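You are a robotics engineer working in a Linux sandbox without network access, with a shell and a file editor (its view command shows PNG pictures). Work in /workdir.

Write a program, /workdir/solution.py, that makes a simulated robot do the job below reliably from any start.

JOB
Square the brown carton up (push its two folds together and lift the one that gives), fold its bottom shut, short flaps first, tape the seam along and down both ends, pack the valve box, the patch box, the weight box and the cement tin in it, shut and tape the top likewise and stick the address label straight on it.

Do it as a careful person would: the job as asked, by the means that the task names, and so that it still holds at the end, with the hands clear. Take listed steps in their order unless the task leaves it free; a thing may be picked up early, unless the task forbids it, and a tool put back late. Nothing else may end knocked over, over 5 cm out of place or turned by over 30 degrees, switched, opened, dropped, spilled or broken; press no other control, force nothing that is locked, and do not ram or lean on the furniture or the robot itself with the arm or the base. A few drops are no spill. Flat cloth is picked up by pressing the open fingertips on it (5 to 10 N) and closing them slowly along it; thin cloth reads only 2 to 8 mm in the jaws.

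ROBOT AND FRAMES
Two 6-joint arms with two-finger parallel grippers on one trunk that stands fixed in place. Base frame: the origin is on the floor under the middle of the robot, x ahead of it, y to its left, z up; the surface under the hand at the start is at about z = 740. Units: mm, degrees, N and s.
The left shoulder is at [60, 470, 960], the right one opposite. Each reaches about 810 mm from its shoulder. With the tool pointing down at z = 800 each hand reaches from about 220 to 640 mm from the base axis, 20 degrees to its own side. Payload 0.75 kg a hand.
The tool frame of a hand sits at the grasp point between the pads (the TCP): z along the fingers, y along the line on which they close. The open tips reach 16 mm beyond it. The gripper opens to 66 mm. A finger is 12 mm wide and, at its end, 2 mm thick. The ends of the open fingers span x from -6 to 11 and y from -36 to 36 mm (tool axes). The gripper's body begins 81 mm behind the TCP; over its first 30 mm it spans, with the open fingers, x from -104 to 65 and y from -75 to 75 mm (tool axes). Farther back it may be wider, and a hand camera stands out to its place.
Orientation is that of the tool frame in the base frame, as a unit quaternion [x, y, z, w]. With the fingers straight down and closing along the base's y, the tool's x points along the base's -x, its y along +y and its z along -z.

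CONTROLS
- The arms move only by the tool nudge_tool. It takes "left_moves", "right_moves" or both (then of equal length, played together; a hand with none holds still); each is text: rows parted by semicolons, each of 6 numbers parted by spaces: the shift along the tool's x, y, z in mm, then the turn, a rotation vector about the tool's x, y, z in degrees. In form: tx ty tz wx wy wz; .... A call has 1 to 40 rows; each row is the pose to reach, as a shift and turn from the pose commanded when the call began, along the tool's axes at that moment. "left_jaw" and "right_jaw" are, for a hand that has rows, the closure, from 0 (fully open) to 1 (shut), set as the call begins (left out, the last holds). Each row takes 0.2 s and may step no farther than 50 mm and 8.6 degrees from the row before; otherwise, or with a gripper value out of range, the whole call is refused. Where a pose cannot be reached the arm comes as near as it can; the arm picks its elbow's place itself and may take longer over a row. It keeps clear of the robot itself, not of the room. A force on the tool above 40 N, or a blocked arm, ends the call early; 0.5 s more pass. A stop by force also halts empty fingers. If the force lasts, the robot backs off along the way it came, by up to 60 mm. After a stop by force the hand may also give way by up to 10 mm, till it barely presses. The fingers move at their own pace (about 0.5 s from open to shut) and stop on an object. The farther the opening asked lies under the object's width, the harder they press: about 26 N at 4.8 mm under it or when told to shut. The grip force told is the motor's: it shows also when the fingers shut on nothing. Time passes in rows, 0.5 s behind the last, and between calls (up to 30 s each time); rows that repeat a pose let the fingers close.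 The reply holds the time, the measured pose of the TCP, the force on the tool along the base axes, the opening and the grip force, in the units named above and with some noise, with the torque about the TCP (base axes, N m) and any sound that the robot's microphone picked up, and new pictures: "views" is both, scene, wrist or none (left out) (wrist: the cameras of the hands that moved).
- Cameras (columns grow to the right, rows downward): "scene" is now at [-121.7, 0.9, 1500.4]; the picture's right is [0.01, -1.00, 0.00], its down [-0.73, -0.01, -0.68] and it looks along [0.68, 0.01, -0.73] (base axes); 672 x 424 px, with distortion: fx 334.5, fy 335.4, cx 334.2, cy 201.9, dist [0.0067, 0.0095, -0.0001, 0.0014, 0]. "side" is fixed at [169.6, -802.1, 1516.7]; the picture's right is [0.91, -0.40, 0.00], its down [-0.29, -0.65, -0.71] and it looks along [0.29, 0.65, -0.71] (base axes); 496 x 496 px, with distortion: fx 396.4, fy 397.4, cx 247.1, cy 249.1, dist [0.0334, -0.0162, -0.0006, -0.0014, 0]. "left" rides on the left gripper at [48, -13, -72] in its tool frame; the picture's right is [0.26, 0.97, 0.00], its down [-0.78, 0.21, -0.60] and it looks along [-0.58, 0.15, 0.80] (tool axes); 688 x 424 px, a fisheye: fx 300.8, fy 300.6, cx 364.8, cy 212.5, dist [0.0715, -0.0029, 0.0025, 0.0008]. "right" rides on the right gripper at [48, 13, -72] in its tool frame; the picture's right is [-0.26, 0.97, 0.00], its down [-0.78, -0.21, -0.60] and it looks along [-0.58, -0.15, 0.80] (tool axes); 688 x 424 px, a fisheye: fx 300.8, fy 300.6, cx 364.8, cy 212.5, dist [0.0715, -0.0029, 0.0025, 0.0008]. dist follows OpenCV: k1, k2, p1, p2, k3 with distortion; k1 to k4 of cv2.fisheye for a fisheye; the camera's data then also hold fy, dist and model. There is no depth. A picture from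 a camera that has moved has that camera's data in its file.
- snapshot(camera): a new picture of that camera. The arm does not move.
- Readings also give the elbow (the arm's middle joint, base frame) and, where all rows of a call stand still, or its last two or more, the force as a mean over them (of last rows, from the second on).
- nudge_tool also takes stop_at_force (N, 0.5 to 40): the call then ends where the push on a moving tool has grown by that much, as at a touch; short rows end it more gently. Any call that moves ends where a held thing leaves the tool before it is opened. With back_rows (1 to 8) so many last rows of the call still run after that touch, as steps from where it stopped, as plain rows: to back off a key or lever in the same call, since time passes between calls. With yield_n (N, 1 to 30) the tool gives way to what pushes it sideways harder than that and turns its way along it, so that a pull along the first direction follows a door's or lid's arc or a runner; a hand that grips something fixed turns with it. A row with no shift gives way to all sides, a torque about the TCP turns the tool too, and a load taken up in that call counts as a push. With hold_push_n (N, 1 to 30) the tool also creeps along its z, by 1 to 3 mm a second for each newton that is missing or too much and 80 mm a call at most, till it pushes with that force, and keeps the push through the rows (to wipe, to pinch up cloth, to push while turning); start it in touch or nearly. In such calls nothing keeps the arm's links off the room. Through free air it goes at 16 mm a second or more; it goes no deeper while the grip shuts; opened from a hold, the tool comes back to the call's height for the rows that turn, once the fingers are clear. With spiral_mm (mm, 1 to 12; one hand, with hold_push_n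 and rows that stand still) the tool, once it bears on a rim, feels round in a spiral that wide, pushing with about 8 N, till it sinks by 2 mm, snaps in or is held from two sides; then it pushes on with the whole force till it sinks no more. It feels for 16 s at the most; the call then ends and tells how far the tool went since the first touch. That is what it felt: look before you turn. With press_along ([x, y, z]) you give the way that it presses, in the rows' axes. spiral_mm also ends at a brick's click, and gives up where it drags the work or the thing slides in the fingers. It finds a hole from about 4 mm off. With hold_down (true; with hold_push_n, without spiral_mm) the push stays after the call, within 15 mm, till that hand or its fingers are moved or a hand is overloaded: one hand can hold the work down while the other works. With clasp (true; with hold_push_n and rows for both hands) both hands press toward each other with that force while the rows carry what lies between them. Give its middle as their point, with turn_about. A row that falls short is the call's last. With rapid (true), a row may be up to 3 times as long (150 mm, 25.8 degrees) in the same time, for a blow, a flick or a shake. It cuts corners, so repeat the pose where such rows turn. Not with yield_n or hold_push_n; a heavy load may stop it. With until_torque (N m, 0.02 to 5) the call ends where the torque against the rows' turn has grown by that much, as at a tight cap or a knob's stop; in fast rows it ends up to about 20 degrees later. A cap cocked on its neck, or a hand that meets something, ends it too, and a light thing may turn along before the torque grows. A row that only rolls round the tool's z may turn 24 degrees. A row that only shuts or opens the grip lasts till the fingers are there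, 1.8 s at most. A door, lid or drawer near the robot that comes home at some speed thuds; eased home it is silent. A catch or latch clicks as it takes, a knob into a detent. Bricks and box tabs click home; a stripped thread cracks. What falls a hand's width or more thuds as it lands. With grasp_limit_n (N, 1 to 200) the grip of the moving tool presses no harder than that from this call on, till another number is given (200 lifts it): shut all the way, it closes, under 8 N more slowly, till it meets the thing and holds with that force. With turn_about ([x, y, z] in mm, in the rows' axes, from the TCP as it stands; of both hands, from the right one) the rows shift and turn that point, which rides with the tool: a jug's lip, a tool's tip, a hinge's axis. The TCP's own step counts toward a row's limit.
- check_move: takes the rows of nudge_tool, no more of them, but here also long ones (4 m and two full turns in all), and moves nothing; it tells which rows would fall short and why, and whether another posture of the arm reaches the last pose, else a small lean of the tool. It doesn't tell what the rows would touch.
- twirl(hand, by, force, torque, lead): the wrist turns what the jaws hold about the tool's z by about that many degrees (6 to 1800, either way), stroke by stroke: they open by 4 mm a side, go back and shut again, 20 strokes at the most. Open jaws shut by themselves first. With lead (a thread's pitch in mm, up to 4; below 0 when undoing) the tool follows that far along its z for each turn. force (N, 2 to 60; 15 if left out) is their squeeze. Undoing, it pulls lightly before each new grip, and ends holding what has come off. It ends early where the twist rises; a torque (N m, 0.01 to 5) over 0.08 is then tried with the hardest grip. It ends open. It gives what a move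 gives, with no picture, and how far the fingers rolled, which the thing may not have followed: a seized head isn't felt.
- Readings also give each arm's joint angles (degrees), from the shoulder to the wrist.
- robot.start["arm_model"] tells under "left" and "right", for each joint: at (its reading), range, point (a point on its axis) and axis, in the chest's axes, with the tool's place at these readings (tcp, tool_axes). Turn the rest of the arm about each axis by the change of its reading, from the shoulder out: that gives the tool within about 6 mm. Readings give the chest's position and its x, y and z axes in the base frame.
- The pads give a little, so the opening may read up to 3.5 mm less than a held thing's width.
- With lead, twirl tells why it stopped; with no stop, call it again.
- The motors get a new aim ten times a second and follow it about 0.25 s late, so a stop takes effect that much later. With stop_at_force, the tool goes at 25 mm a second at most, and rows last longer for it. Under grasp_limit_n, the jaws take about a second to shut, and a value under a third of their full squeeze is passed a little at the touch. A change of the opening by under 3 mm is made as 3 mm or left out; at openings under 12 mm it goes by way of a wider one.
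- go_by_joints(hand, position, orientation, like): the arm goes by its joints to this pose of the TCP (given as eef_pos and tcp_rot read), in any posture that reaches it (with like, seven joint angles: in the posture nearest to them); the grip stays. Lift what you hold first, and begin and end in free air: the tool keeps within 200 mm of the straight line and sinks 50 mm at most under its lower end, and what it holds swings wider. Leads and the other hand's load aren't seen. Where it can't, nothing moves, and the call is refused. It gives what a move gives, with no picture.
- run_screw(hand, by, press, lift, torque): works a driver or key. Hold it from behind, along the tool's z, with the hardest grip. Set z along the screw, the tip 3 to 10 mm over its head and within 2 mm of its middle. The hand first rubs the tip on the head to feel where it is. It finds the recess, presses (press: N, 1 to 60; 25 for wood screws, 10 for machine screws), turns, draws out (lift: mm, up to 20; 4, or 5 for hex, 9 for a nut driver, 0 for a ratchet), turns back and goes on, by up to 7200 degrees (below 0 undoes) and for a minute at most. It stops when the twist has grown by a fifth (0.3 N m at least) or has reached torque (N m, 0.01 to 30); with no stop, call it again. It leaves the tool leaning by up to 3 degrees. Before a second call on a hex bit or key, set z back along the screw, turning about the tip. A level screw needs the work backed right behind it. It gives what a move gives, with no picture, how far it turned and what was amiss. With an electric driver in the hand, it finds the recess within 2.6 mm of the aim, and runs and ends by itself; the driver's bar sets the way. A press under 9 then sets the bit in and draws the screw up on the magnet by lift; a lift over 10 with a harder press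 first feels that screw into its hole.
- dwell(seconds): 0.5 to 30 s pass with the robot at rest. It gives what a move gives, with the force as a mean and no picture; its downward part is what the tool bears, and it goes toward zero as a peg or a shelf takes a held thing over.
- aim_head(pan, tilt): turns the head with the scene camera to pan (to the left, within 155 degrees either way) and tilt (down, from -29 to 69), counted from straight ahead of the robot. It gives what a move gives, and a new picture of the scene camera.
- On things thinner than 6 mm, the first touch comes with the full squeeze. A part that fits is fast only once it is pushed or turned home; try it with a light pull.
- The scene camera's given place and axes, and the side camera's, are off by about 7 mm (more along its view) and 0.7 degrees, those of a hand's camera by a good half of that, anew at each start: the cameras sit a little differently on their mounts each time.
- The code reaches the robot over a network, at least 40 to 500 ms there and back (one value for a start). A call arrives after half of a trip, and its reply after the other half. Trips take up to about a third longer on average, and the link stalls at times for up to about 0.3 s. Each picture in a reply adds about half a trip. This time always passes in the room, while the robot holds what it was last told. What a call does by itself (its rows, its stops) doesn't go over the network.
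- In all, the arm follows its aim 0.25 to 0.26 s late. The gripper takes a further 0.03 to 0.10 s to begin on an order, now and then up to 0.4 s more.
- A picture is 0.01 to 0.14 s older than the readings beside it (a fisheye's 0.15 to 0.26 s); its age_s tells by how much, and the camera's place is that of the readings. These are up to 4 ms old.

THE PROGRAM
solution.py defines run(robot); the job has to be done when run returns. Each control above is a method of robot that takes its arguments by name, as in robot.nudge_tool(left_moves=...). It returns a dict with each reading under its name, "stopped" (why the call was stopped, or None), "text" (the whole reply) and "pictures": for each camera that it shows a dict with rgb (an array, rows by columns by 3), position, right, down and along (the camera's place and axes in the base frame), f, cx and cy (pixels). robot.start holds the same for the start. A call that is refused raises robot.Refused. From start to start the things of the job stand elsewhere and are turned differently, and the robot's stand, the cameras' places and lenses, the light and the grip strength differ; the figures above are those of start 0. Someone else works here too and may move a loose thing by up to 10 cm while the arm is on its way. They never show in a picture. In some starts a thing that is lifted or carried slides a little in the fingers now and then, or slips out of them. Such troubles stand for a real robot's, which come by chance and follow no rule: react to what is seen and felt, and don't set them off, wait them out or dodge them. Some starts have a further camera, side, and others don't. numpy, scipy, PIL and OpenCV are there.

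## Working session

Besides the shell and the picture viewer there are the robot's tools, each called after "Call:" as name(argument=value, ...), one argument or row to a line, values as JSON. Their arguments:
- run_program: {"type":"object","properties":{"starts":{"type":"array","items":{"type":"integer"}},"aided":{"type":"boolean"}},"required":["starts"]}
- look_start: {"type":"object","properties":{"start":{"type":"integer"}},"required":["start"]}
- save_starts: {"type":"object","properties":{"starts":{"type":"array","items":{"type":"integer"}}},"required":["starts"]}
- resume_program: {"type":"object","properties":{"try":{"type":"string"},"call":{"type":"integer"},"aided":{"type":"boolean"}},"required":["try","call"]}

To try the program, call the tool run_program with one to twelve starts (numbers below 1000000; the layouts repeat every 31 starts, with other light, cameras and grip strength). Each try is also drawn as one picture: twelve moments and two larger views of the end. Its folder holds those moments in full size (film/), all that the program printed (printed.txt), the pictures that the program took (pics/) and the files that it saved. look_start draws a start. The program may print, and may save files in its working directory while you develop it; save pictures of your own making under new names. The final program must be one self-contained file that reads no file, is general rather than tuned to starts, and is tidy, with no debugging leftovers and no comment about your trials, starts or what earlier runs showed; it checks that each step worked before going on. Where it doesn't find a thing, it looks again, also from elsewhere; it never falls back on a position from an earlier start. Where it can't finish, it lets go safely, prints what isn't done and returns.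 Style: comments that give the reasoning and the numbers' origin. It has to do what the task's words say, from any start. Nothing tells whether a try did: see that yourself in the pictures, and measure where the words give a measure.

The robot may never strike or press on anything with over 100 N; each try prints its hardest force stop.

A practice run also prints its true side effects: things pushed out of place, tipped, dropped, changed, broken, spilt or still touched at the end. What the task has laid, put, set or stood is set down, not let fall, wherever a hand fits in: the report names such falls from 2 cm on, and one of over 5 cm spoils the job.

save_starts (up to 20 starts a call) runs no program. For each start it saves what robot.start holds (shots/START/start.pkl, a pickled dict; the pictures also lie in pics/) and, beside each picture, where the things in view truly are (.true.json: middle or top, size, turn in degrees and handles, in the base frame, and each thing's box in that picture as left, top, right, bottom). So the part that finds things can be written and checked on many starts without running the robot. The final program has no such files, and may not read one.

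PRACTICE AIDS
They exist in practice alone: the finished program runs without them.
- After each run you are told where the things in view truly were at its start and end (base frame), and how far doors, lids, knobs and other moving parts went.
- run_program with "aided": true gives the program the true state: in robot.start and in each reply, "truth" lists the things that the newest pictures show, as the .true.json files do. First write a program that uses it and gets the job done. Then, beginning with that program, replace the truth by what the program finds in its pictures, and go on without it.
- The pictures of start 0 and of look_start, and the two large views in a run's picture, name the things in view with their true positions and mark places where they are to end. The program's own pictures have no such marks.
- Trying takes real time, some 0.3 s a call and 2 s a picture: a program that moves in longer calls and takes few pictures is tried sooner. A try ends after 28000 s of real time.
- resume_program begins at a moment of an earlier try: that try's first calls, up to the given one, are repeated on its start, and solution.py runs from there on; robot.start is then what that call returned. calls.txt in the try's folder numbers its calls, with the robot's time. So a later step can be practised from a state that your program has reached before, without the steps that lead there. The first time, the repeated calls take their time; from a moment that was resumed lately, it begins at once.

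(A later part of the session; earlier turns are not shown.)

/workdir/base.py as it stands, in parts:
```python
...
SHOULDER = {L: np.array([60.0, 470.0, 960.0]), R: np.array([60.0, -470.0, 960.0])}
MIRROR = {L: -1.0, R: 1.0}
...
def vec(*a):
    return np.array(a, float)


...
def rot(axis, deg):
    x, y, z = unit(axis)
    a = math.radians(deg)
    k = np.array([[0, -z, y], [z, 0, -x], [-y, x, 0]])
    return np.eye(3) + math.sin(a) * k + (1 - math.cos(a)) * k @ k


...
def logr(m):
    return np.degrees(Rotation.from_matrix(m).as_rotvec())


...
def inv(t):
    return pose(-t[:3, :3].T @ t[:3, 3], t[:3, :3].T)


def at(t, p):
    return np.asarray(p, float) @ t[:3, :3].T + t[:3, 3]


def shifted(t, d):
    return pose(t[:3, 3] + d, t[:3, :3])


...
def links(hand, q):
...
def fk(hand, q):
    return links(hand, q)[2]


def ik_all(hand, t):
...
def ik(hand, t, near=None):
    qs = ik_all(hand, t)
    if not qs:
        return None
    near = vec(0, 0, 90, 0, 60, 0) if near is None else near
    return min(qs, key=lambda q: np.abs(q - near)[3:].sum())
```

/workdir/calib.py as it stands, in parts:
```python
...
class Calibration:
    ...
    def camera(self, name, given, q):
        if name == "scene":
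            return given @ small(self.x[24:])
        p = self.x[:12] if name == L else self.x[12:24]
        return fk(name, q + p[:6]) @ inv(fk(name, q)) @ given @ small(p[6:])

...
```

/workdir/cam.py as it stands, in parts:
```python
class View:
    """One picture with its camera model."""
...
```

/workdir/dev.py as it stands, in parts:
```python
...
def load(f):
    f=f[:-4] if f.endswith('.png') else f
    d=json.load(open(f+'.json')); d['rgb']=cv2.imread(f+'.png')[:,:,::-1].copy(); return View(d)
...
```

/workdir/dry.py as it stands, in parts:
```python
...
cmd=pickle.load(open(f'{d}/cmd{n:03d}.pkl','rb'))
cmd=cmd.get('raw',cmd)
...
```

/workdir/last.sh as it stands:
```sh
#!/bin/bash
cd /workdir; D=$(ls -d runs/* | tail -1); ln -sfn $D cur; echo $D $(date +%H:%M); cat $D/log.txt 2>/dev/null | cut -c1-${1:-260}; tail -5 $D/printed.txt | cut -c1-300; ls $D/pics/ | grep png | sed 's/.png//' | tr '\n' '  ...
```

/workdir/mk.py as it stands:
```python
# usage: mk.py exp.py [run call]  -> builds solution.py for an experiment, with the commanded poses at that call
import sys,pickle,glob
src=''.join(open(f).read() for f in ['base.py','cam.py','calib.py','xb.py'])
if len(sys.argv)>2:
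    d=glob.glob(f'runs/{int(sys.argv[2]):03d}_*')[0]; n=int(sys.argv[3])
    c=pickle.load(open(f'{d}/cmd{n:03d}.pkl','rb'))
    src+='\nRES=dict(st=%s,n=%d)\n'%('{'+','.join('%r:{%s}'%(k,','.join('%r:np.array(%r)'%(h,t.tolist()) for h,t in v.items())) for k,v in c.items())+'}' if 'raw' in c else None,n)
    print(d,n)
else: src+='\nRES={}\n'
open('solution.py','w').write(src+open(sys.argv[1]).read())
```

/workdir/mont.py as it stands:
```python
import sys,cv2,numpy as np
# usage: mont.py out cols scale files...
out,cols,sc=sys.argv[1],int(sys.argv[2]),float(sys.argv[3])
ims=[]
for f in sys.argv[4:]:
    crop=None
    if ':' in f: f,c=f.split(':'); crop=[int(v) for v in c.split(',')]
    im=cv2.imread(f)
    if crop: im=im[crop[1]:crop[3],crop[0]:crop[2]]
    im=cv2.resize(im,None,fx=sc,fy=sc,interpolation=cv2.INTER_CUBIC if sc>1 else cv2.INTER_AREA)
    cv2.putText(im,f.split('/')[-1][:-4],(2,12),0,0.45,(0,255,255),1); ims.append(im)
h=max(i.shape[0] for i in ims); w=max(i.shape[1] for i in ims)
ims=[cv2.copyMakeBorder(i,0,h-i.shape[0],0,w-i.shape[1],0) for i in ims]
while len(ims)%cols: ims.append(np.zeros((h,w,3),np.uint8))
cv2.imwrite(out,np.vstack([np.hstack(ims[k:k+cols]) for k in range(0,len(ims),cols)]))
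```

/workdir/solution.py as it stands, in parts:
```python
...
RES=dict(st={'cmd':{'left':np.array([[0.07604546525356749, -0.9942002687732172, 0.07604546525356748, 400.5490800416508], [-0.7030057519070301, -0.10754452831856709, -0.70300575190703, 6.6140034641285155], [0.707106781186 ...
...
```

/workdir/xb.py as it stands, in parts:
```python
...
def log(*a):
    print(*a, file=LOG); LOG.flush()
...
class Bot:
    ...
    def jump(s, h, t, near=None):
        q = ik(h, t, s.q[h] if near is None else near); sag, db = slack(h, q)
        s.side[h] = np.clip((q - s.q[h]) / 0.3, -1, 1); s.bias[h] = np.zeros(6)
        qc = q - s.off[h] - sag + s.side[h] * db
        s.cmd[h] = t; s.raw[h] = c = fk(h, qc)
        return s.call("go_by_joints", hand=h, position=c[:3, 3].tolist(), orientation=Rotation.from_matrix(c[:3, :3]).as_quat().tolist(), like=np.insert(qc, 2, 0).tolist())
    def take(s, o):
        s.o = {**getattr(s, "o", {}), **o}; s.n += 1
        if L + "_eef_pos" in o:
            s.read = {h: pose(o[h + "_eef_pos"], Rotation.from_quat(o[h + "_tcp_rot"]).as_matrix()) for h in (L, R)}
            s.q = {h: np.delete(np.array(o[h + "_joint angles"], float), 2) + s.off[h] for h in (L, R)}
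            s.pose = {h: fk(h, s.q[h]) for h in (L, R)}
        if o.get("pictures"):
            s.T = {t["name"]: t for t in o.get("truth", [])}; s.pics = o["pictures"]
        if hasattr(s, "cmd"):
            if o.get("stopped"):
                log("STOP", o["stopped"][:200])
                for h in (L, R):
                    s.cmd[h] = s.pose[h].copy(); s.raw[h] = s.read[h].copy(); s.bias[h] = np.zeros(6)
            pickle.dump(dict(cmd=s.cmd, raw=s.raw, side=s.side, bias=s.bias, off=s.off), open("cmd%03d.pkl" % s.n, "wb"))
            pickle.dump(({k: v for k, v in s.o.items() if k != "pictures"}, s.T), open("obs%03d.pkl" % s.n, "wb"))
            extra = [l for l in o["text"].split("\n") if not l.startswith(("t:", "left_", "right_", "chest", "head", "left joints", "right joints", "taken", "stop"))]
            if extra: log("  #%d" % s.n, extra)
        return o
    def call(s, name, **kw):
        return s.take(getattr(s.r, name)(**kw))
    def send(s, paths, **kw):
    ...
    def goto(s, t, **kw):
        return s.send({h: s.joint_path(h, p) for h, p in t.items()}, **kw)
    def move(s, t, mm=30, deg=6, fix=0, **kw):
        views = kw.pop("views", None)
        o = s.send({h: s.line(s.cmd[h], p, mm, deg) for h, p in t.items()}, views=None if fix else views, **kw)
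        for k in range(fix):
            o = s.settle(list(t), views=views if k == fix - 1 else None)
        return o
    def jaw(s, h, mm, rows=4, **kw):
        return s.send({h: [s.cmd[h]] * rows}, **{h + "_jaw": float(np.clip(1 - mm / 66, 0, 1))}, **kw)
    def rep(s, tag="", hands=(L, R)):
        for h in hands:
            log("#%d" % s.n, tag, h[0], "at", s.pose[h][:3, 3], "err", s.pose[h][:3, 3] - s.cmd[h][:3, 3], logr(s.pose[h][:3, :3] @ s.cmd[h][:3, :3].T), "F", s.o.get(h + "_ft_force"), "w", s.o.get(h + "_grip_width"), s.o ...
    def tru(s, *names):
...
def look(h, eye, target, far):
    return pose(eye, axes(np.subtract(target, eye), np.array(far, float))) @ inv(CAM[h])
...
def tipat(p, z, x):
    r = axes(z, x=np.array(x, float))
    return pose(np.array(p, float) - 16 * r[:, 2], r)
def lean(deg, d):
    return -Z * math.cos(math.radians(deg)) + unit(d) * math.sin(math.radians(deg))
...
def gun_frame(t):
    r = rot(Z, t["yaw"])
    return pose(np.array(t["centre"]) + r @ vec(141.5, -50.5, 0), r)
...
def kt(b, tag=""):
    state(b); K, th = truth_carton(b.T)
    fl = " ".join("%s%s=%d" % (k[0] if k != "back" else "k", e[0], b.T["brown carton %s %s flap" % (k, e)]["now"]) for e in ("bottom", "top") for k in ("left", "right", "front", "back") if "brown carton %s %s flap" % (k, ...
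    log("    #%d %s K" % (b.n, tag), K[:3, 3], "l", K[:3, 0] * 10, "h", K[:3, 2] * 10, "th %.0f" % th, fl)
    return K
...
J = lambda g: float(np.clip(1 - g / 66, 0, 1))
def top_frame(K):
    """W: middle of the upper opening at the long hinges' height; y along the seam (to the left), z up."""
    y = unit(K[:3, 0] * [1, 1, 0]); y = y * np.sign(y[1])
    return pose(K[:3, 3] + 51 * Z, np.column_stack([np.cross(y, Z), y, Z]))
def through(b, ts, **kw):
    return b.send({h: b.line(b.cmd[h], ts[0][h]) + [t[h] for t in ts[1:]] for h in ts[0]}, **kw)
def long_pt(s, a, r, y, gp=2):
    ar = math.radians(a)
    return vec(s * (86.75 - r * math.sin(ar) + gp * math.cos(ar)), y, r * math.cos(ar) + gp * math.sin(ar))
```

View /workdir/v/a.png

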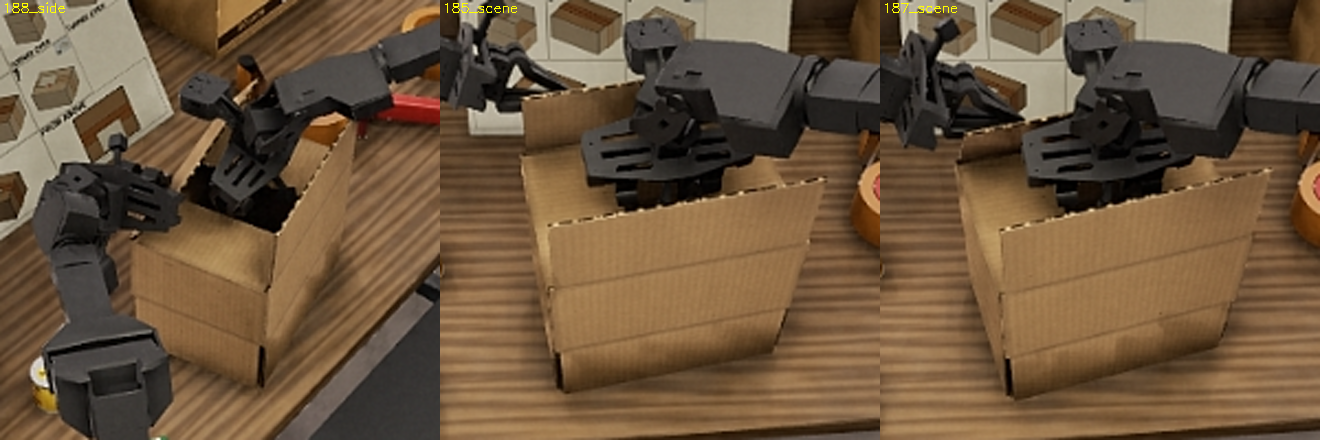

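```bash
cd /workdir && cat > exp14.py <<'E'
def run(robot):
    b = Bot(robot, **RES)
    b.goto({L: shifted(b.cmd[L], vec(0, 120, 100)), R: shifted(b.cmd[R], vec(0, -40, 120))}, left_jaw=1)
    W = top_frame(kt(b))
    wedge = lambda z: W @ tipat((15, 0, z), lean(20, X), -X)
    def far(a, gp=3):
        f = min(max(a, 0), 90) / 90
        return W @ tipat(long_pt(1, a, 68, 55, gp), vec(-0.4 * (1 - f), -1.6 + 0.4 * f, -0.6 - 0.4 * f), -Y)
    b.goto({R: wedge(110), L: shifted(far(0, 25), 70 * Z)}, right_jaw=0)
    b.move({R: wedge(45), L: far(0, 25)}, fix=1)
    b.move({R: wedge(-16)}, mm=6)
    b.jaw(R, b.o["right_grip_width"] - 2.5, 2)
    b.move({R: wedge(-33)}, mm=4); b.rep("wedged", [R]); W = top_frame(kt(b))
    through(b, [{L: far(a, 3 - min(a, 20))} for a in range(0, 26, 5)]); kt(b); b.rep("25")
    through(b, [{L: far(a, -17)} for a in range(30, 46, 5)]); kt(b); b.rep("45")
    through(b, [{L: far(a, -17)} for a in range(50, 66, 5)]); kt(b); b.rep("65"); b.call('snapshot', camera='side')
    b.jaw(R, 10); kt(b)
    b.move({R: shifted(b.cmd[R], -120 * b.cmd[R][:3, 2])}, mm=15); W = top_frame(kt(b))
    through(b, [{L: far(a, -6)} for a in range(70, 91, 5)]); W = top_frame(kt(b)); b.rep("90", [L])
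    def near(a, gp=3):
        return W @ tipat(long_pt(-1, a, 60, 0, gp) + 33 * X, lean(35, Y), Y)
    b.goto({R: shifted(near(0, 20), 70 * Z)}, right_jaw=0)
    b.move({R: near(0, 20)}, mm=15); kt(b)
    through(b, [{R: near(a, 3 - min(a, 13))} for a in range(0, 46, 5)]); kt(b); b.rep("45")
    through(b, [{R: near(a, -10 + (a - 50) / 10)} for a in range(50, 91, 5)]); W = top_frame(kt(b)); b.rep("90")
    hold = lambda z: W @ tipat((0, 90, z), lean(45, -Y), -Y)
    b.move({L: hold(30)}, left_jaw=0); b.move({L: hold(-8)}, mm=6); b.rep("hold", [L])
    b.move({R: shifted(b.cmd[R], vec(0, -30, 100))}, mm=15); kt(b); b.call("snapshot", camera="side")
E
python3 mk.py exp14.py 36 134 && python3 dry.py 36 134
```

```text
runs/036_start8 134
dry ok
```

Call:
resume_program(
  try="036_start8",
  call=134,
  aided=true,
)

```text
start 8: the program crashed; ended at 239 s after 29 calls; force stops 0; side effects: depot carton left bottom is still touched; depot carton back bottom is still touched; picture: runs/042_start8/film.png
truly, at the start (base frame, mm): brown carton middle [393.0, -13.0, 742.0], turned -90.0 degrees; valve box middle [305.0, 192.0, 761.0], turned -29.0 degrees; brown carton inside top [349.0, -13.0, 828.0], turned -90.0 degrees; patch box middle [346.0, 364.0, 756.0], turned -57.0 degrees; weight box middle [446.0, 322.0, 757.0], turned -13.0 degrees; cement tin middle [467.0, 173.0, 766.0], turned -117.0 degrees; address label middle [568.0, 277.0, 815.0], turned -107.0 degrees; brown carton left wall middle [394.0, 22.0, 749.0], turned to 2.0 degrees (shut 90.0, open 0.0); brown carton left bottom flap middle [304.0, 23.0, 749.0], turned to 0.0 degrees (shut 90.0, open 0.0); brown carton front bottom flap middle [300.0, -12.0, 742.0], turned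 to 0.0 degrees (shut 90.0, open 0.0); brown carton left top flap middle [484.0, 21.0, 749.0], turned to 0.0 degrees (shut 90.0, open 0.0); brown carton front top flap middle [487.0, -14.0, 742.0], turned to 0.0 degrees (shut 90.0, open 0.0); brown carton back wall middle [392.0, -183.0, 752.0], turned to 178.0 degrees (shut 90.0, open 0.0); brown carton back bottom flap middle [298.0, -182.0, 752.0], turned to 0.0 degrees (shut 90.0, open 0.0); spare tape roll middle [470.0, 450.0, 764.0], turned -90.0 degrees; brown carton back top flap middle [486.0, -184.0, 752.0], turned to 0.0 degrees (shut 90.0, open 0.0)
truly, at the end (base frame, mm): brown carton middle [302.0, -243.0, 888.0], turned -45.0 degrees; valve box middle [299.0, 193.0, 761.0], turned -28.0 degrees; brown carton inside top [365.0, -179.0, 926.0], turned -45.0 degrees; patch box middle [346.0, 364.0, 756.0], turned -57.0 degrees; weight box middle [446.0, 322.0, 757.0], turned -13.0 degrees; cement tin middle [482.0, 173.0, 766.0], turned -120.0 degrees; address label middle [568.0, 277.0, 815.0], turned -107.0 degrees; brown carton left bottom flap middle [309.0, -123.0, 933.0], turned to 84.0 degrees (shut 90.0, open 0.0); brown carton back bottom flap middle [421.0, -122.0, 968.0], turned to 13.4 degrees (shut 90.0, open 0.0); brown carton front bottom flap middle [306.0, -239.0, 982.0], turned to -1.4 degrees (shut 90.0, open 0.0); brown carton back wall middle [423.0, -120.0, 875.0], turned to 90.1 degrees (shut 90.0, open 0.0); brown carton right bottom flap middle [422.0, -235.0, 936.0], turned to 79.5 degrees (shut 90.0, open 0.0); brown carton left wall middle [276.0, -96.0, 881.0], turned to 89.9 degrees (shut 90.0, open 0.0); brown carton right wall middle [449.0, -267.0, 881.0], turned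 to 89.9 degrees (shut 90.0, open 0.0); brown carton left top flap middle [271.0, -101.0, 792.0], turned to -0.1 degrees (shut 90.0, open 0.0); brown carton back top flap middle [415.0, -129.0, 782.0], turned to 7.0 degrees (shut 90.0, open 0.0)
truly, parts that move: brown carton left wall turns from 90 (shut) to 0 (open) degrees: 2 at the start, 2 to 91.7 on the way, 89.9 at the end; brown carton left bottom flap turns from 90 (shut) to 0 (open) degrees: 0 at the start, 0 to 103.8 on the way, 84 at the end; brown carton front bottom flap turns from 90 (shut) to 0 (open) degrees: 0 at the start, -1.5 to 0 on the way, -1.4 at the end; brown carton left top flap turns from 90 (shut) to 0 (open) degrees: 0 at the start, -0.1 to 0 on the way, -0.1 at the end; brown carton front top flap turns from 90 (shut) to 0 (open) degrees: 0 at the start, -0.5 to 2.1 on the way, 1.5 at the end; brown carton back wall turns from 90 (shut) to 0 (open) degrees: 178 at the start, 88.3 to 178 on the way, 90.1 at the end; brown carton back bottom flap turns from 90 (shut) to 0 (open) degrees: 0 at the start, -0.6 to 48.6 on the way, 13.4 at the end; brown carton back top flap turns from 90 (shut) to 0 (open) degrees: 0 at the start, -2.2 to 7 on the way, 7 at the end
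Traceback (most recent call last):
  File "solution.py", line 522, in run
    b.move({L: hold(30)}, left_jaw=0); b.move({L: hold(-8)}, mm=6); b.rep("hold", [L])
    ~~~~~~^^^^^^^^^^^^^^^^^^^^^^^^^^^
  File "solution.py", line 391, in move
    o = s.send({h: s.line(s.cmd[h], p, mm, deg) for h, p in t.items()}, views=None if fix else views, **kw)
  File "solution.py", line 345, in send
    assert q2 is not None and np.abs(q2 - q).max() < 70, "path %s row %d: %s -> %s at %s" % (h, k, q, q2, t[:3, 3])
           ^^^^^^^^^^^^^^^^^^^^^^^^^^^^^^^^^^^^^^^^^^^^
AssertionError: path left row 0: [ 57.5  24.7  94.9  29.8  12.  145.7] -> [ 62.3  24.9  91.6 173.8 -14.7   7.6] at [343.2 -58.  942. ]
```

```bash
cd /workdir && ./last.sh
```

```text
runs/042_start8 20:21
    #136  K [411.2 -89.  876.2] l [-1.1  9.9  0. ] h [ -0.  -0. -10.] th 88 lb=65 rb=60 fb=-1 kb=0 lt=0 rt=0
#142 wedged r at [419.5 -86.5 910.4] err [-1.1  1.4  1.1] [ 0.1 -0.2  0.4] F [2.2, 3.0, 5.2] w 42.2 0.1
    #143  K [412.  -92.3 876.2] l [-1.1  9.9 -0. ] h [ -0.  -0. -10.] th 88 lb=95 rb=94 fb=-1 kb=0 ft=0 kt=0
    #145  K [405.5 -95.  876.2] l [-3.6  9.3  0. ] h [ -0.  -0. -10.] th 91 lb=103 rb=96 fb=-1 kb=15 ft=0 kt=0
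#145 25 l at [461.1 -10.8 995.2] err [11.9  7.5  6.7] [-0.3 -1.   1.2] F [21.2, -7.8, 1.3] w 0.0 17.3
#145 25 r at [416.9 -86.6 905.8] err [-3.8  1.4 -3.4] [-0.4  0.3  0.8] F [-2.9, -0.4, 4.2] w 49.2 0.0
    #147  K [404.  -94.5 876.2] l [-3.7  9.3 -0. ] h [  0.   0. -10.] th 91 lb=103 rb=97 fb=-1 kb=31 ft=0 kt=0
#147 45 l at [444.4 -13.6 987.4] err [11.8  7.1 16.3] [-1.3 -1.7  1.7] F [18.5, -7.5, 3.5] w 0.0 16.6
#147 45 r at [415.4 -86.  905.1] err [-5.2  1.9 -4.1] [-0.4  0.5  0.8] F [-3.1, -1.2, 4.2] w 49.5 0.1
    #149  K [404.  -94.5 876.2] l [-3.7  9.3 -0. ] h [  0.   0. -10.] th 91 lb=103 rb=97 fb=-1 kb=48 ft=0 kt=0
#149 65 l at [436.8 -15.7 973.6] err [13.6  6.7 24.1] [-1.9 -2.   1.6] F [17.6, -7.2, 7.0] w 0.0 17.7
#149 65 r at [415.4 -86.  905.1] err [-5.2  1.9 -4.1] [-0.4  0.5  0.8] F [-4.4, -0.9, 3.9] w 49.5 0.1
    #152  K [402.7 -95.5 876.2] l [-3.7  9.3  0. ] h [ -0.  -0. -10.] th 92 lb=88 rb=85 fb=-1 kb=47 ft=1 kt=0
    #154  K [ 372.  -109.5  876.2] l [-4.2  9.1  0. ] h [  0.   0. -10.] th 90 lb=83 rb=82 fb=-1 kb=20 lt=0 kt=-1
    #156  K [ 341.2 -147.9  876.2] l [-7.1  7.1  0. ] h [  0.   0. -10.] th 89 lb=76 rb=81 fb=-1 kb=12 lt=0 kt=-2
#156 90 l at [367.9 -37.8 939.8] err [7.1 2.7 8.4] [-0.9 -0.5  1.2] F [-6.1, 14.3, 4.5] w 0.0 16.7
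    #159  K [ 340.9 -205.   879.6] l [-7.2  6.9  0. ] h [  0.3   0.3 -10. ] th 89 lb=73 rb=79 fb=-1 kb=10 lt=0 kt=0
    #161  K [ 352.5 -195.   881.9] l [-7.1  7.  -0. ] h [ -0.4  -0.5 -10. ] th 89 lb=73 rb=79 fb=-1 kb=10 lt=0 kt=1
#161 45 l at [361.1 -42.7 934.3] err [ 0.2 -2.1  2.9] [-0.2 -0.3  0.1] F [-4.9, 7.5, 2.2] w 0.0 17.2
#161 45 r at [ 346.2 -156.   982.6] err [1.5 1.3 7. ] [ 1.1 -1.2  0.2] F [-8.1, -7.8, 7.0] w 66.0 0.1
    #163  K [ 362.4 -181.5  881.4] l [-7.1  7.   0. ] h [ -0.6  -0.5 -10. ] th 90 lb=84 rb=79 fb=-1 kb=13 lt=0 kt=7
#163 90 l at [365.9 -40.  933.6] err [5.1 0.5 2.2] [-0.2 -0.4  0.4] F [2.1, 3.5, 4.3] w 0.0 17.2
#163 90 r at [ 357.2 -145.3  957. ] err [ 5.1  4.6 22.8] [ 3.3 -3.4  1.1] F [3.3, -1.4, 25.7] w 65.7 0.0
    o = s.send({h: s.line(s.cmd[h], p, mm, deg) for h, p in t.items()}, views=None if fix else views, **kw)
  File "solution.py", line 345, in send
    assert q2 is not None and np.abs(q2 - q).max() < 70, "path %s row %d: %s -> %s at %s" % (h, k, q, q2, t[:3, 3])
           ^^^^^^^^^^^^^^^^^^^^^^^^^^^^^^^^^^^^^^^^^^^^
AssertionError: path left row 0: [ 57.5  24.7  94.9  29.8  12.  145.7] -> [ 62.3  24.9  91.6 173.8 -14.7   7.6] at [343.2 -58.  942. ]
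172_scene 174_scene 182_scene 184_scene 186_scene 188_scene 189_side 191_scene 193_scene 195_scene 198_scene 200_scene 202_scene 
```

```bash
cd /workdir && cat > an8.py <<'E'
import pickle,glob
exec(open('base.py').read())
np.set_printoptions(precision=2,suppress=True,linewidth=200)
def jac(h,q):
    t=fk(h,q); J=np.zeros((6,6))
    for j in range(6):
        d=q.copy(); d[j]+=1e-3; u=fk(h,d)
        J[:3,j]=(u[:3,3]-t[:3,3])/1e3/math.radians(1e-3); J[3:,j]=np.radians(logr(u[:3,:3]@t[:3,:3].T))/math.radians(1e-3)
    return J
E_,T_,G_=[],[],[]
for d in sorted(glob.glob('runs/03[3-9]*')+glob.glob('runs/04*')):
    for f in sorted(glob.glob(d+'/cmd*.pkl')):
        c=pickle.load(open(f,'rb')); o,_=pickle.load(open(f.replace('cmd','obs'),'rb'))
        if 'raw' not in c: continue
        for h in (L,R):
            q=np.delete(np.array(o[h+'_joint angles']),2); qc=ik(h,c['raw'][h],q)
            if qc is None or np.abs(qc-q).max()>12 or abs(q[4])<15: continue
            tau=jac(h,q).T@np.r_[o[h+'_ft_force'],o[h+'_wrist_torque']]
            e,w,t=links(h,q); s=SHOULDER[h]; out=rot(Z,MIRROR[h]*q[0])[:,0]; fore,hand=(e+w)/2,w+110*t[:3,2]
            G_.append([((s+e)/2+fore+hand-3*s)@out/1000,(fore+hand-2*e)@out/1000]); E_.append(q-qc); T_.append(tau)
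E_,T_,G_=map(np.array,(E_,T_,G_)); print(len(E_))
for j in range(6):
    A=np.column_stack([E_[:,j],np.ones(len(E_)),G_[:,0],G_[:,1]]); w=np.ones(len(A))
    for k in range(8):
        x=np.linalg.lstsq(A*w[:,None],T_[:,j]*w,rcond=None)[0]; r=A@x-T_[:,j]; w=1/np.sqrt(1+(r/np.median(abs(r))/2)**2)
    print(j,x,'res',np.median(abs(r)),'range e',np.percentile(E_[:,j],[2,50,98]))
E
python3 an8.py
```

```text
621
0 [ 2.69  2.38 -0.6  -4.57] res 0.593689326185435 range e [-1.49 -0.03  0.63]
1 [ 1.68 -2.27 -4.54  7.74] res 1.40372662777605 range e [-1.16  0.6   2.71]
2 [  5.61   3.61   0.47 -13.8 ] res 1.3027165458779209 range e [-0.81  0.14  1.19]
3 [ 0.59 -1.11  0.36  1.88] res 0.33466406594972015 range e [-1.05  0.03  0.99]
4 [ -0.05   5.26   0.7  -14.07] res 1.1062877684309647 range e [-0.62  0.06  0.83]
5 [ 0.08 -0.21 -0.07  0.59] res 0.0444659290261471 range e [-1.17 -0.15  0.66]
```

```bash
cd /workdir && cat >> an8.py <<'E'
print('---')
D=[]
for d in sorted(glob.glob('runs/03[3-9]*')+glob.glob('runs/04*')):
    for f in sorted(glob.glob(d+'/cmd*.pkl')):
        c=pickle.load(open(f,'rb')); o,_=pickle.load(open(f.replace('cmd','obs'),'rb'))
        if 'raw' not in c: continue
        for h in (L,R):
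            q=np.delete(np.array(o[h+'_joint angles']),2); qc=ik(h,c['raw'][h],q)
            if qc is None or np.abs(qc-q).max()>12 or abs(q[4])<15: continue
            e,w,t=links(h,q); s=SHOULDER[h]; out=rot(Z,MIRROR[h]*q[0])[:,0]; fore,hand=(e+w)/2,w+110*t[:3,2]
            g2,g3=((s+e)/2+fore+hand-3*s)@out/1000,(fore+hand-2*e)@out/1000
            D.append((jac(h,q),q-qc-vec(0,1.55*g2,.7*g3,0,0,0),np.array(o[h+'_ft_force']),np.array(o[h+'_wrist_torque']),q,h,d,f[-7:-4]))
pickle.dump(D,open('/tmp/D.pkl','wb'))
for name in ('ls6','j3','full'):
    A=[];b=[]
    for J,e,F,T,q,*_ in D:
        if name=='ls6': M=np.linalg.pinv(J[:3].T)
        elif name=='j3': M=np.c_[np.linalg.inv(J[:3,:3].T),np.zeros((3,3))]
        else: M=np.linalg.inv(J.T)[:3]
        A.append(M*e); b.append(F)
    A=np.vstack(A); b=np.hstack(b); x=np.linalg.lstsq(A,b,rcond=None)[0]
    print(name,x,x*57.3,np.median(abs(A@x-b)),np.std(A@x-b),np.std(b))
A=np.vstack([np.linalg.inv(J.T)[3:]*e for J,e,*_ in D]); b=np.hstack([d[3] for d in D]); x=np.linalg.lstsq(A,b,rcond=None)[0]; print('T',x*57.3,np.std(A@x-b),np.std(b))
E
python3 an8.py | sed -n '/---/,$p'
```

```text
---
ls6 [2.46 2.44 6.45 3.14 2.55 0.  ] [141.15 139.81 369.59 179.71 146.09   0.  ] 2.917327908756942 4.708980797003117 7.731356834951078
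j3 [2.53 1.87 3.23 0.   0.   0.  ] [145.05 107.   184.84   0.     0.     0.  ] 3.126166776521276 5.047496109526741 7.731356834951078
full [ 2.18  1.73  2.51 -0.39 -0.33 -0.47] [124.96  99.35 143.83 -22.47 -18.85 -27.13] 2.5991681627021284 4.666957585017915 7.731356834951078
T [33.43  1.32  6.14 -0.44 19.35  0.09] 0.18863187802172043 0.22981583807303202
```

```bash
cd /workdir
python3 - <<'E'
s=open('xb.py').read()
s+='''
def track(h, poses, q):
    """Joint angles along the poses from q on, or None where they break."""
    out = []
    for t in poses:
        q2 = ik(h, t, q)
        if q2 is None or np.abs(q2 - q).max() > 50: return None
        out.append(q2); q = q2
    return out
def enter(b, h, poses):
    """Go by joints to the first pose, in the posture that carries through all of them."""
    ok = [t for t in (track(h, poses, q) for q in ik_all(h, poses[0])) if t]
    assert ok, "no posture %s %s" % (h, [ik_all(h, p) for p in (poses[0], poses[-1])])
    best = min(ok, key=lambda t: np.abs(t[0] - b.q[h]).sum())
    log("   enter", h, best[0], best[-1])
    return b.jump(h, poses[0], best[0])
'''
open('xb.py','w').write(s)
E
cat > exp15.py <<'E'
def run(robot):
    b = Bot(robot, **RES)
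    b.goto({L: shifted(b.cmd[L], vec(0, 120, 100)), R: shifted(b.cmd[R], vec(0, -40, 120))}, left_jaw=0)
    W = top_frame(kt(b))
    wedge = lambda z: W @ tipat((5, 0, z), lean(10, X), -X)
    def pinch(s, e, a, depth=22, up=1):
        ar = math.radians(a); d = vec(-s * math.sin(ar), 0, math.cos(ar))
        return W @ tipat(long_pt(s, a, 66, e * (120 - depth), 0), -e * Y, up * d)
    A = lambda a, depth=22: pinch(1, 1, a, depth)
    B = lambda a, depth=22: pinch(-1, -1, a, depth, -1)
    b.goto({R: wedge(110)}, right_jaw=0)
    enter(b, L, [A(0, -40)] + [A(a) for a in range(0, 91, 10)])
    b.move({R: wedge(45)}, fix=1)
    b.move({R: wedge(-16)}, mm=6)
    b.jaw(R, b.o["right_grip_width"] - 2.5, 2)
    b.move({R: wedge(-33)}, mm=4); b.rep("wedged", [R]); W = top_frame(kt(b))
    b.move({L: A(0)}, mm=15, views="wrist"); b.jaw(L, 0); b.rep("pinch", [L]); kt(b)
    through(b, [{L: A(a)} for a in range(0, 26, 5)]); kt(b); b.rep("25")
    through(b, [{L: A(a)} for a in range(30, 56, 5)]); kt(b); b.rep("55")
    b.jaw(R, 10); kt(b)
    b.move({R: shifted(b.cmd[R], -130 * b.cmd[R][:3, 2])}, mm=15); kt(b)
    through(b, [{L: A(a)} for a in range(60, 96, 5)]); W = top_frame(kt(b)); b.rep("95", [L])
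    b.move({R: shifted(b.cmd[R], vec(0, -160, 0))}, right_jaw=0)
    enter(b, R, [B(0, -40)] + [B(a) for a in range(0, 91, 10)])
    b.move({R: B(0)}, mm=15); b.jaw(R, 0); b.rep("pinch", [R]); kt(b)
    through(b, [{R: B(a)} for a in range(0, 46, 5)]); kt(b); b.rep("45")
    through(b, [{R: B(a)} for a in range(50, 96, 5)]); kt(b); b.rep("95"); b.call("snapshot", camera="side")
    b.call("dwell", seconds=3)
    b.send({L: [A(a) for a in range(90, 44, -5)], R: [B(a) for a in range(90, 44, -5)]}); kt(b)
    b.send({L: [A(45)] * 3, R: [B(45)] * 3}, left_jaw=J(30), right_jaw=J(30)); kt(b)
    b.move({L: A(45, -40), R: B(45, -40)}, mm=15); kt(b)
E
python3 mk.py exp15.py 36 134 && python3 dry.py 36 134
```

```text
runs/036_start8 134
dry ok
```

Call:
resume_program(
  try="036_start8",
  call=134,
  aided=true,
)

```text
start 8: the program ran to its end; ended at 259 s after 40 calls; force stops 0; side effects: none; picture: runs/043_start8/film.png
truly, at the start (base frame, mm): brown carton middle [393.0, -13.0, 742.0], turned -90.0 degrees; valve box middle [305.0, 192.0, 761.0], turned -29.0 degrees; brown carton inside top [349.0, -13.0, 828.0], turned -90.0 degrees; patch box middle [346.0, 364.0, 756.0], turned -57.0 degrees; weight box middle [446.0, 322.0, 757.0], turned -13.0 degrees; cement tin middle [467.0, 173.0, 766.0], turned -117.0 degrees; address label middle [568.0, 277.0, 815.0], turned -107.0 degrees; brown carton left wall middle [394.0, 22.0, 749.0], turned to 2.0 degrees (shut 90.0, open 0.0); brown carton left bottom flap middle [304.0, 23.0, 749.0], turned to 0.0 degrees (shut 90.0, open 0.0); brown carton front bottom flap middle [300.0, -12.0, 742.0], turned to 0.0 degrees (shut 90.0, open 0.0); brown carton left top flap middle [484.0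, 21.0, 749.0], turned to 0.0 degrees (shut 90.0, open 0.0); brown carton front top flap middle [487.0, -14.0, 742.0], turned to 0.0 degrees (shut 90.0, open 0.0); brown carton back wall middle [392.0, -183.0, 752.0], turned to 178.0 degrees (shut 90.0, open 0.0); brown carton back bottom flap middle [298.0, -182.0, 752.0], turned to 0.0 degrees (shut 90.0, open 0.0); spare tape roll middle [470.0, 450.0, 764.0], turned -90.0 degrees; brown carton back top flap middle [486.0, -184.0, 752.0], turned to 0.0 degrees (shut 90.0, open 0.0)
truly, at the end (base frame, mm): brown carton middle [327.0, -100.0, 876.0], turned -84.0 degrees; valve box middle [299.0, 193.0, 761.0], turned -28.0 degrees; brown carton inside top [414.0, -91.0, 921.0], turned -84.0 degrees; patch box middle [346.0, 364.0, 756.0], turned -57.0 degrees; weight box middle [446.0, 322.0, 757.0], turned -13.0 degrees; cement tin middle [482.0, 173.0, 766.0], turned -120.0 degrees; address label middle [568.0, 277.0, 815.0], turned -107.0 degrees; brown carton left wall middle [400.0, 28.0, 876.0], turned to 88.6 degrees (shut 90.0, open 0.0); brown carton left bottom flap middle [404.0, -15.0, 925.0], turned to 88.2 degrees (shut 90.0, open 0.0); brown carton right wall middle [428.0, -214.0, 876.0], turned to 88.6 degrees (shut 90.0, open 0.0); brown carton right bottom flap middle [424.0, -171.0, 925.0], turned to 88.2 degrees (shut 90.0, open 0.0); brown carton back bottom flap middle [470.0, -88.0, 958.0], turned to 44.9 degrees (shut 90.0, open 0.0); brown carton front bottom flap middle [358.0, -97.0, 958.0], turned to 45.1 degrees (shut 90.0, open 0.0); brown carton left top flap middle [400.0, 28.0, 787.0], turned to -0.1 degrees (shut 90.0, open 0.0); brown carton right top flap middle [427.0,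 -214.0, 787.0], turned to 0.1 degrees (shut 90.0, open 0.0); brown carton back wall middle [500.0, -85.0, 876.0], turned to 91.4 degrees (shut 90.0, open 0.0)
truly, parts that move: brown carton left wall turns from 90 (shut) to 0 (open) degrees: 2 at the start, 2 to 88.6 on the way, 88.6 at the end; brown carton left bottom flap turns from 90 (shut) to 0 (open) degrees: 0 at the start, 0 to 93.1 on the way, 88.2 at the end; brown carton front bottom flap turns from 90 (shut) to 0 (open) degrees: 0 at the start, -1.4 to 81 on the way, 45.1 at the end; brown carton left top flap turns from 90 (shut) to 0 (open) degrees: 0 at the start, -0.1 to 0 on the way, -0.1 at the end; brown carton front top flap turns from 90 (shut) to 0 (open) degrees: 0 at the start, -0.3 to 2.1 on the way, 0.9 at the end; brown carton back wall turns from 90 (shut) to 0 (open) degrees: 178 at the start, 91.4 to 178 on the way, 91.4 at the end; brown carton back bottom flap turns from 90 (shut) to 0 (open) degrees: 0 at the start, -0.6 to 78.5 on the way, 44.9 at the end; brown carton back top flap turns from 90 (shut) to 0 (open) degrees: 0 at the start, -0.2 to 2.7 on the way, 2.7 at the end
```

```bash
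cd /workdir && ./last.sh
```

```text
runs/043_start8 20:27
    #136  K [411.2 -89.  876.2] l [-1.1  9.9  0. ] h [ -0.  -0. -10.] th 88 lb=65 rb=60 fb=-1 kb=0 lt=0 rt=0
   enter left [ 23.9  30.9  99.3 110.5  67.5  45.7] [ 35.9  37.6 103.8 125.2  65.2 -59.3]
#143 wedged r at [414.1 -86.9 914.9] err [0.7 1.8 5. ] [ 0.4 -0.7  0.1] F [1.9, 4.1, 9.3] w 41.6 0.0
    #144  K [413.7 -91.7 876.2] l [-1.1  9.9  0. ] h [ -0.   0. -10.] th 88 lb=89 rb=90 fb=-1 kb=0 ft=0 kt=1
#146 pinch l at [487.9  30.8 995.2] err [ 0.5 -0.4  2. ] [-0.1 -0.1  0.1] F [-12.7, 7.6, 1.6] w 2.6 22.2
    #147  K [413.5 -92.  876.2] l [-1.1  9.9 -0. ] h [ -0.  -0. -10.] th 88 lb=92 rb=92 fb=-1 kb=0 ft=0 kt=1
    #149  K [412.5 -91.  876.5] l [-1.2  9.9 -0. ] h [  0.   0. -10.] th 88 lb=92 rb=92 fb=-1 kb=21 ft=1 kt=0
#149 25 l at [462.6  29.9 991.7] err [2.9 1.8 4.7] [-0.6  1.   0.7] F [15.8, -8.7, -4.5] w 3.0 22.5
#149 25 r at [412.5 -86.8 910.2] err [-0.9  1.9  0.2] [ 0.1 -0.3  0.1] F [-2.0, -0.7, 3.3] w 41.6 0.0
    #151  K [412.7 -92.  876.2] l [-1.2  9.9  0. ] h [ -0.  -0. -10.] th 88 lb=93 rb=93 fb=-1 kb=51 ft=0 kt=0
#151 55 l at [436.4  25.5 970.6] err [2.8 0.3 5.6] [-0.8  0.7  0.4] F [3.5, -0.3, 6.9] w 3.0 22.1
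#151 55 r at [413.1 -87.5 909.3] err [-0.3  1.2 -0.7] [-0.  -0.2  0.1] F [-2.2, -1.6, 4.2] w 41.6 0.1
    #153  K [412.5 -92.  876.2] l [-1.2  9.9 -0. ] h [ -0.  -0. -10.] th 88 lb=85 rb=88 fb=-1 kb=52 ft=0 kt=0
    #155  K [412.4 -92.  876.2] l [-1.2  9.9  0. ] h [  0.   0. -10.] th 88 lb=85 rb=88 fb=-1 kb=53 lt=0 kt=0
    #157  K [414.5 -92.  876.2] l [-1.1  9.9  0. ] h [  0.   0. -10.] th 88 lb=88 rb=89 fb=-1 kb=78 lt=0 kt=2
#157 95 l at [425.1  23.3 943.5] err [ 3.1 -0.6 22. ] [-3.1  3.3  0.2] F [-10.8, 11.1, 19.3] w 5.3 21.8
   enter right [ -0.9  14.6 129.2 -96.  -94.4  36. ] [  9.8  32.9 114.5 -87.2 -88.2 122.6]
#161 pinch r at [ 341.4 -214.7  991.4] err [ 0.3  0.3 -1.7] [-0.5 -0.1 -0.2] F [-1.0, -0.7, -0.1] w 2.6 22.0
    #162  K [414.8 -92.4 876.2] l [-1.1  9.9  0. ] h [  0.   0. -10.] th 88 lb=88 rb=89 fb=0 kb=78 lt=0 kt=2
    #164  K [415.8 -92.6 876.5] l [-1.1  9.9 -0. ] h [  0.  -0. -10.] th 88 lb=88 rb=89 fb=43 kb=78 lt=0 rt=0
#164 45 l at [427.6  22.9 944.5] err [ 5.6 -1.  23.1] [-3.2  2.2  0.4] F [-3.7, 5.2, 16.7] w 5.6 22.1
#164 45 r at [ 386.2 -210.   974.9] err [-1.4 -0.3  1. ] [-0.2 -1.   0.3] F [-13.1, -3.7, 6.0] w 2.6 22.1
    #166  K [416.5 -92.7 876.2] l [-1.1  9.9  0. ] h [  0.   0. -10.] th 88 lb=89 rb=89 fb=81 kb=78 lt=0 rt=0
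#166 95 l at [428.7  23.6 943.7] err [ 6.7 -0.3 22.3] [-3.2  2.1  0.6] F [-1.5, 4.1, 15.6] w 5.6 22.4
#166 95 r at [ 407.  -208.3  937.9] err [ 0.5 -0.7 16.4] [ 1.6 -6.4  0.6] F [-13.2, -6.8, 21.8] w 4.0 22.4
    #170  K [413.6 -92.8 876.2] l [-1.1  9.9 -0. ] h [  0.  -0. -10.] th 89 lb=88 rb=88 fb=45 kb=45 lt=0 rt=0
    #172  K [413.6 -92.8 876.2] l [-1.1  9.9 -0. ] h [  0.  -0. -10.] th 89 lb=88 rb=88 fb=45 kb=44 lt=0 rt=0
    #174  K [413.6 -92.8 876.2] l [-1.1  9.9 -0. ] h [  0.  -0. -10.] th 89 lb=88 rb=88 fb=45 kb=44 lt=0 rt=0
172_scene 174_scene 183_scene 184_left 186_scene 188_scene 190_scene 192_scene 194_scene 196_scene 201_scene 203_scene 205_scene 206_side 209_scene 211_scene 213_scene 
```

```bash
cd /workdir
ls runs/00[3-9]*/pics/*right.png runs/01[0-8]*/pics/*right.png | tr '\n' ' ' | sed 's/runs\///g;s/pics\///g' | cut -c1-2500; cat exp3.py exp5.py
```

```text
003_start0/000_right.png 003_start0/003_right.png 003_start0/004_right.png 003_start0/005_right.png 003_start0/006_right.png 004_start0/000_right.png 004_start0/004_right.png 004_start0/007_right.png 004_start0/008_right.png 004_start0/009_right.png 004_start0/010_right.png 004_start0/013_right.png 004_start0/014_right.png 004_start0/017_right.png 005_start15/000_right.png 005_start15/007_right.png 005_start15/014_right.png 006_start15/022_right.png 008_start8/000_right.png 008_start8/030_right.png 008_start8/046_right.png 013_start15/000_right.png 014_start15/000_right.png 015_start15/000_right.png 015_start15/005_right.png 015_start15/007_right.png 015_start15/014_right.png 016_start15/035_right.png 
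def run(robot):
    b = Bot(robot, **RES)
    b.call("snapshot", camera="side")
    c = b.cmd[R].copy()
    for k in range(1, 6):
        b.move({R: shifted(c, vec(0, -30 * k, -2 * k * k))}, mm=5); state(b); b.rep("back", [R]); b.carton()
    b.call("dwell", seconds=10); state(b); b.carton()
def run(robot):
    b = Bot(robot, **RES)
    H = gun_grip(59, -225)
    def g(p, a, tag, mm=10, views=None, **kw):
        b.move({R: gun_at(p, a) @ H}, mm=mm, deg=4, views=views, **kw); b.rep(tag, [R])
        if views: b.tru("red tape gun", "brown carton")
    b.move({L: tipat((420, 0, 900), lean(30, -Y), Y)})
    b.move({L: tipat((420, 150, 950), lean(30, -Y), Y)})
    for a in (80, 45):
        g((480, -143, 800), a, "over")
        g((480, -143, 760), a, "down")
        g((480, -143, 738), a, "down", mm=4)
        b.call("snapshot", camera="side");b.tru("red tape gun", "brown carton")
        for x in (450, 420, 390):
            g((x, -143, 738), a, "pull")
        b.call("snapshot", camera="side"); b.tru("red tape gun", "brown carton")
        g((380, -143, 810), a, "up"); b.call("snapshot", camera="side")
```

```bash
cd /workdir && python3 mont.py v/a.png 3 0.9 runs/004_start0/pics/0{07,08,09,10,13,14}_right.png runs/015_start15/pics/0{07,14}_right.png runs/016_start15/pics/035_right.png
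```

```text
(no output)
```

View /workdir/v/a.png

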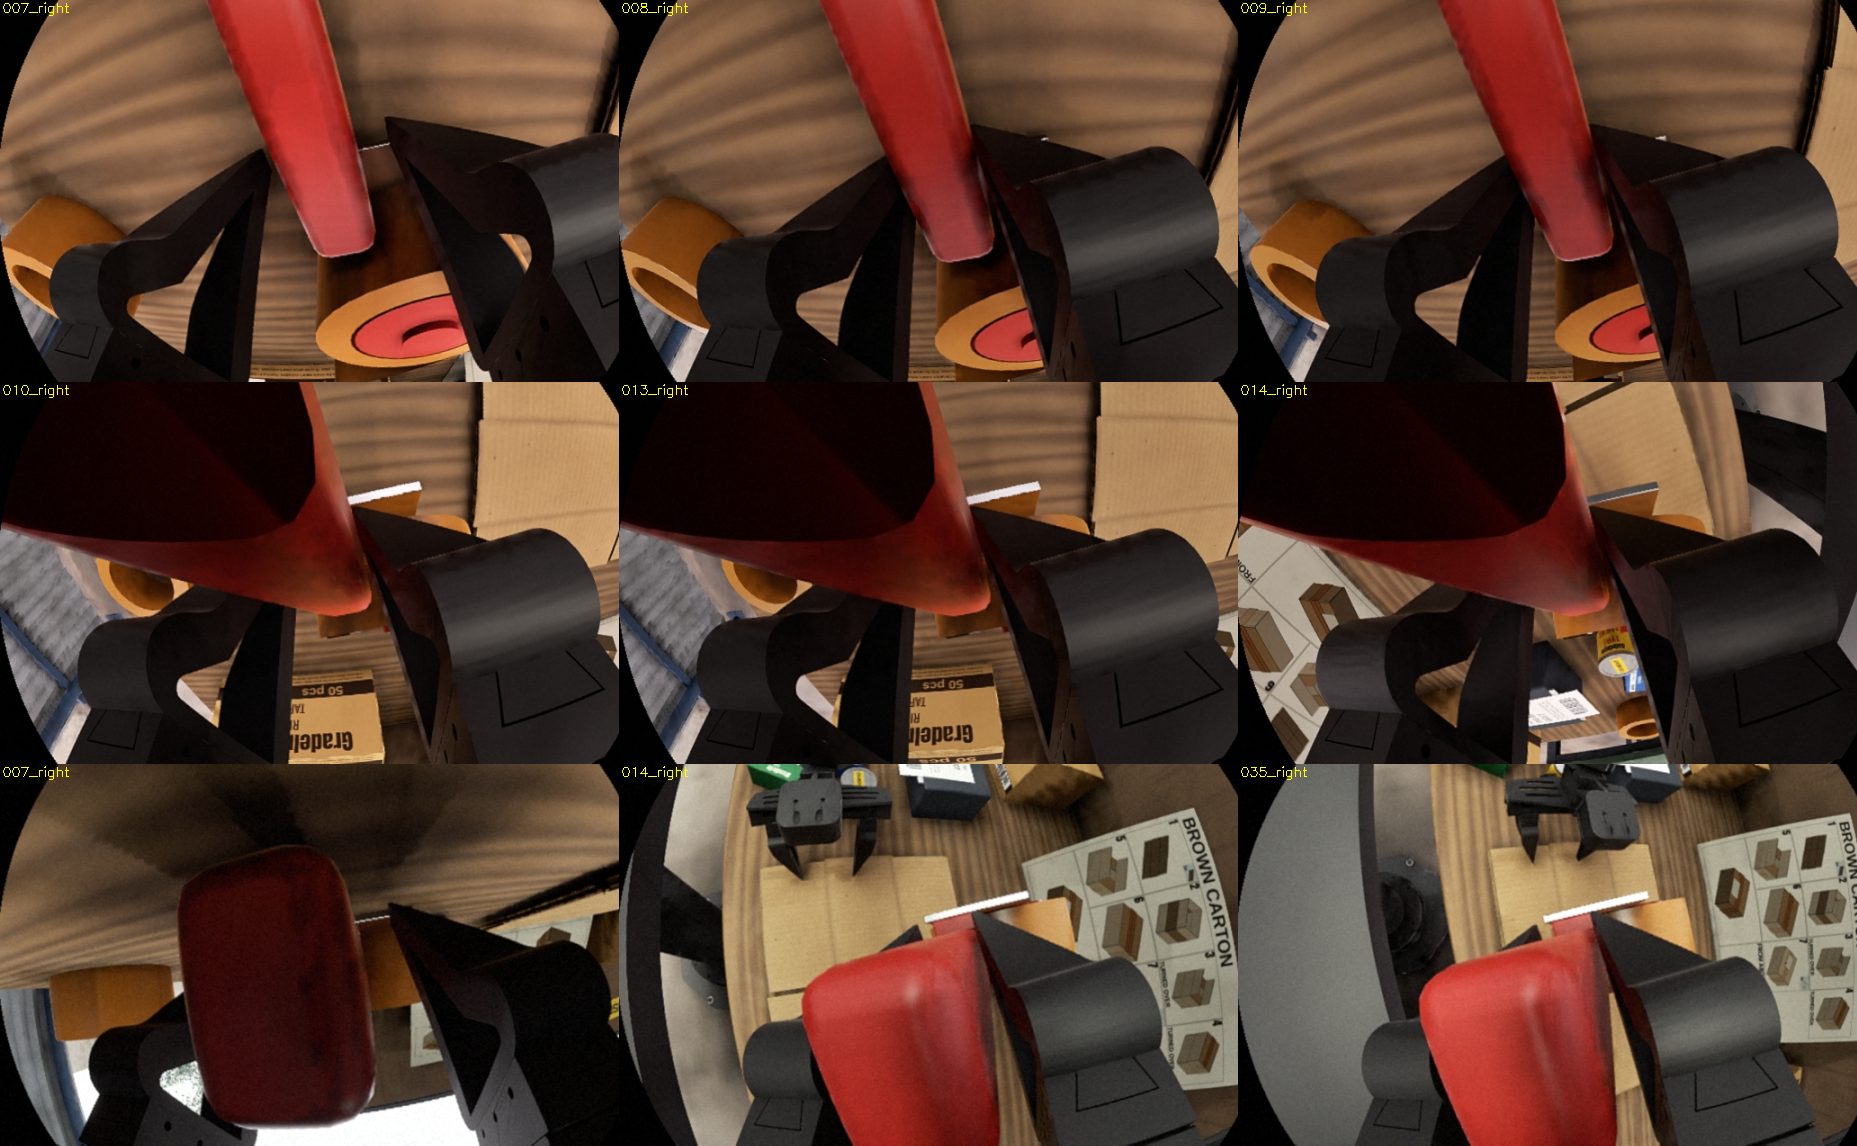

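```bash
cd /workdir && cat > exp16.py <<'E'
def run(robot):
    b = Bot(robot, **RES)
    G = gun_frame(dict(centre=[493, -432, 769], yaw=31))
    b.move({R: shifted(b.cmd[R], vec(0, -20, 40))}, right_jaw=0)
    shots = []
    for eye, tg, far in (((-25, 15, 135), (-25, 15, 0), X), ((-50, 10, 150), (-50, 20, 0), -Y), ((-40, -85, 110), (-25, 10, 0), Y), ((-50, -130, 80), (-25, 10, 0), Y), ((-150, 30, 200), (-150, 30, 0), X), ((-20, 100, 130), (-20, 20, 0), X)):
        t = look(R, at(G, eye), at(G, tg), G[:3, :3] @ far - Z * 0.3)
        if not ik_all(R, t): log("no", eye); continue
        log(at(t, (0, 0, 16)), at(t, (-102, 0, -96)))
        if at(t, (0, 0, 16))[2] < 808 or at(t, (-102, 0, -96))[2] < 820: log("low"); continue
        up = shifted(t, 60 * Z)
        enter(b, R, [up, t]); b.move({R: t}, views="wrist")
        v = View(b.pics[R]); v.pose = b.cal.camera(R, v.pose, b.q[R] - b.off[R]); shots.append(vars(v))
        b.move({R: up})
    pickle.dump(shots, open("shots.pkl", "wb"))
E
python3 mk.py exp16.py 43 174 && python3 dry.py 43 174; cat /tmp/dry/log.txt
```

```text
runs/043_start8 174
[(524, 'v = View(b.pics[R]); v.pose = b.cal.camera(R, v.pose, b.q[R] - b.off[R]); shots.append(vars(v))')] KeyError('right')
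no (-25, 15, 135)
[ 581.6 -403.2  819.8] [ 680.6 -516.   840.5]
   enter right [ -5.1  65.3  22.3  35.2 114.8  47.6] [ -5.1  67.2  30.1  33.1 106.8  41.8]
```

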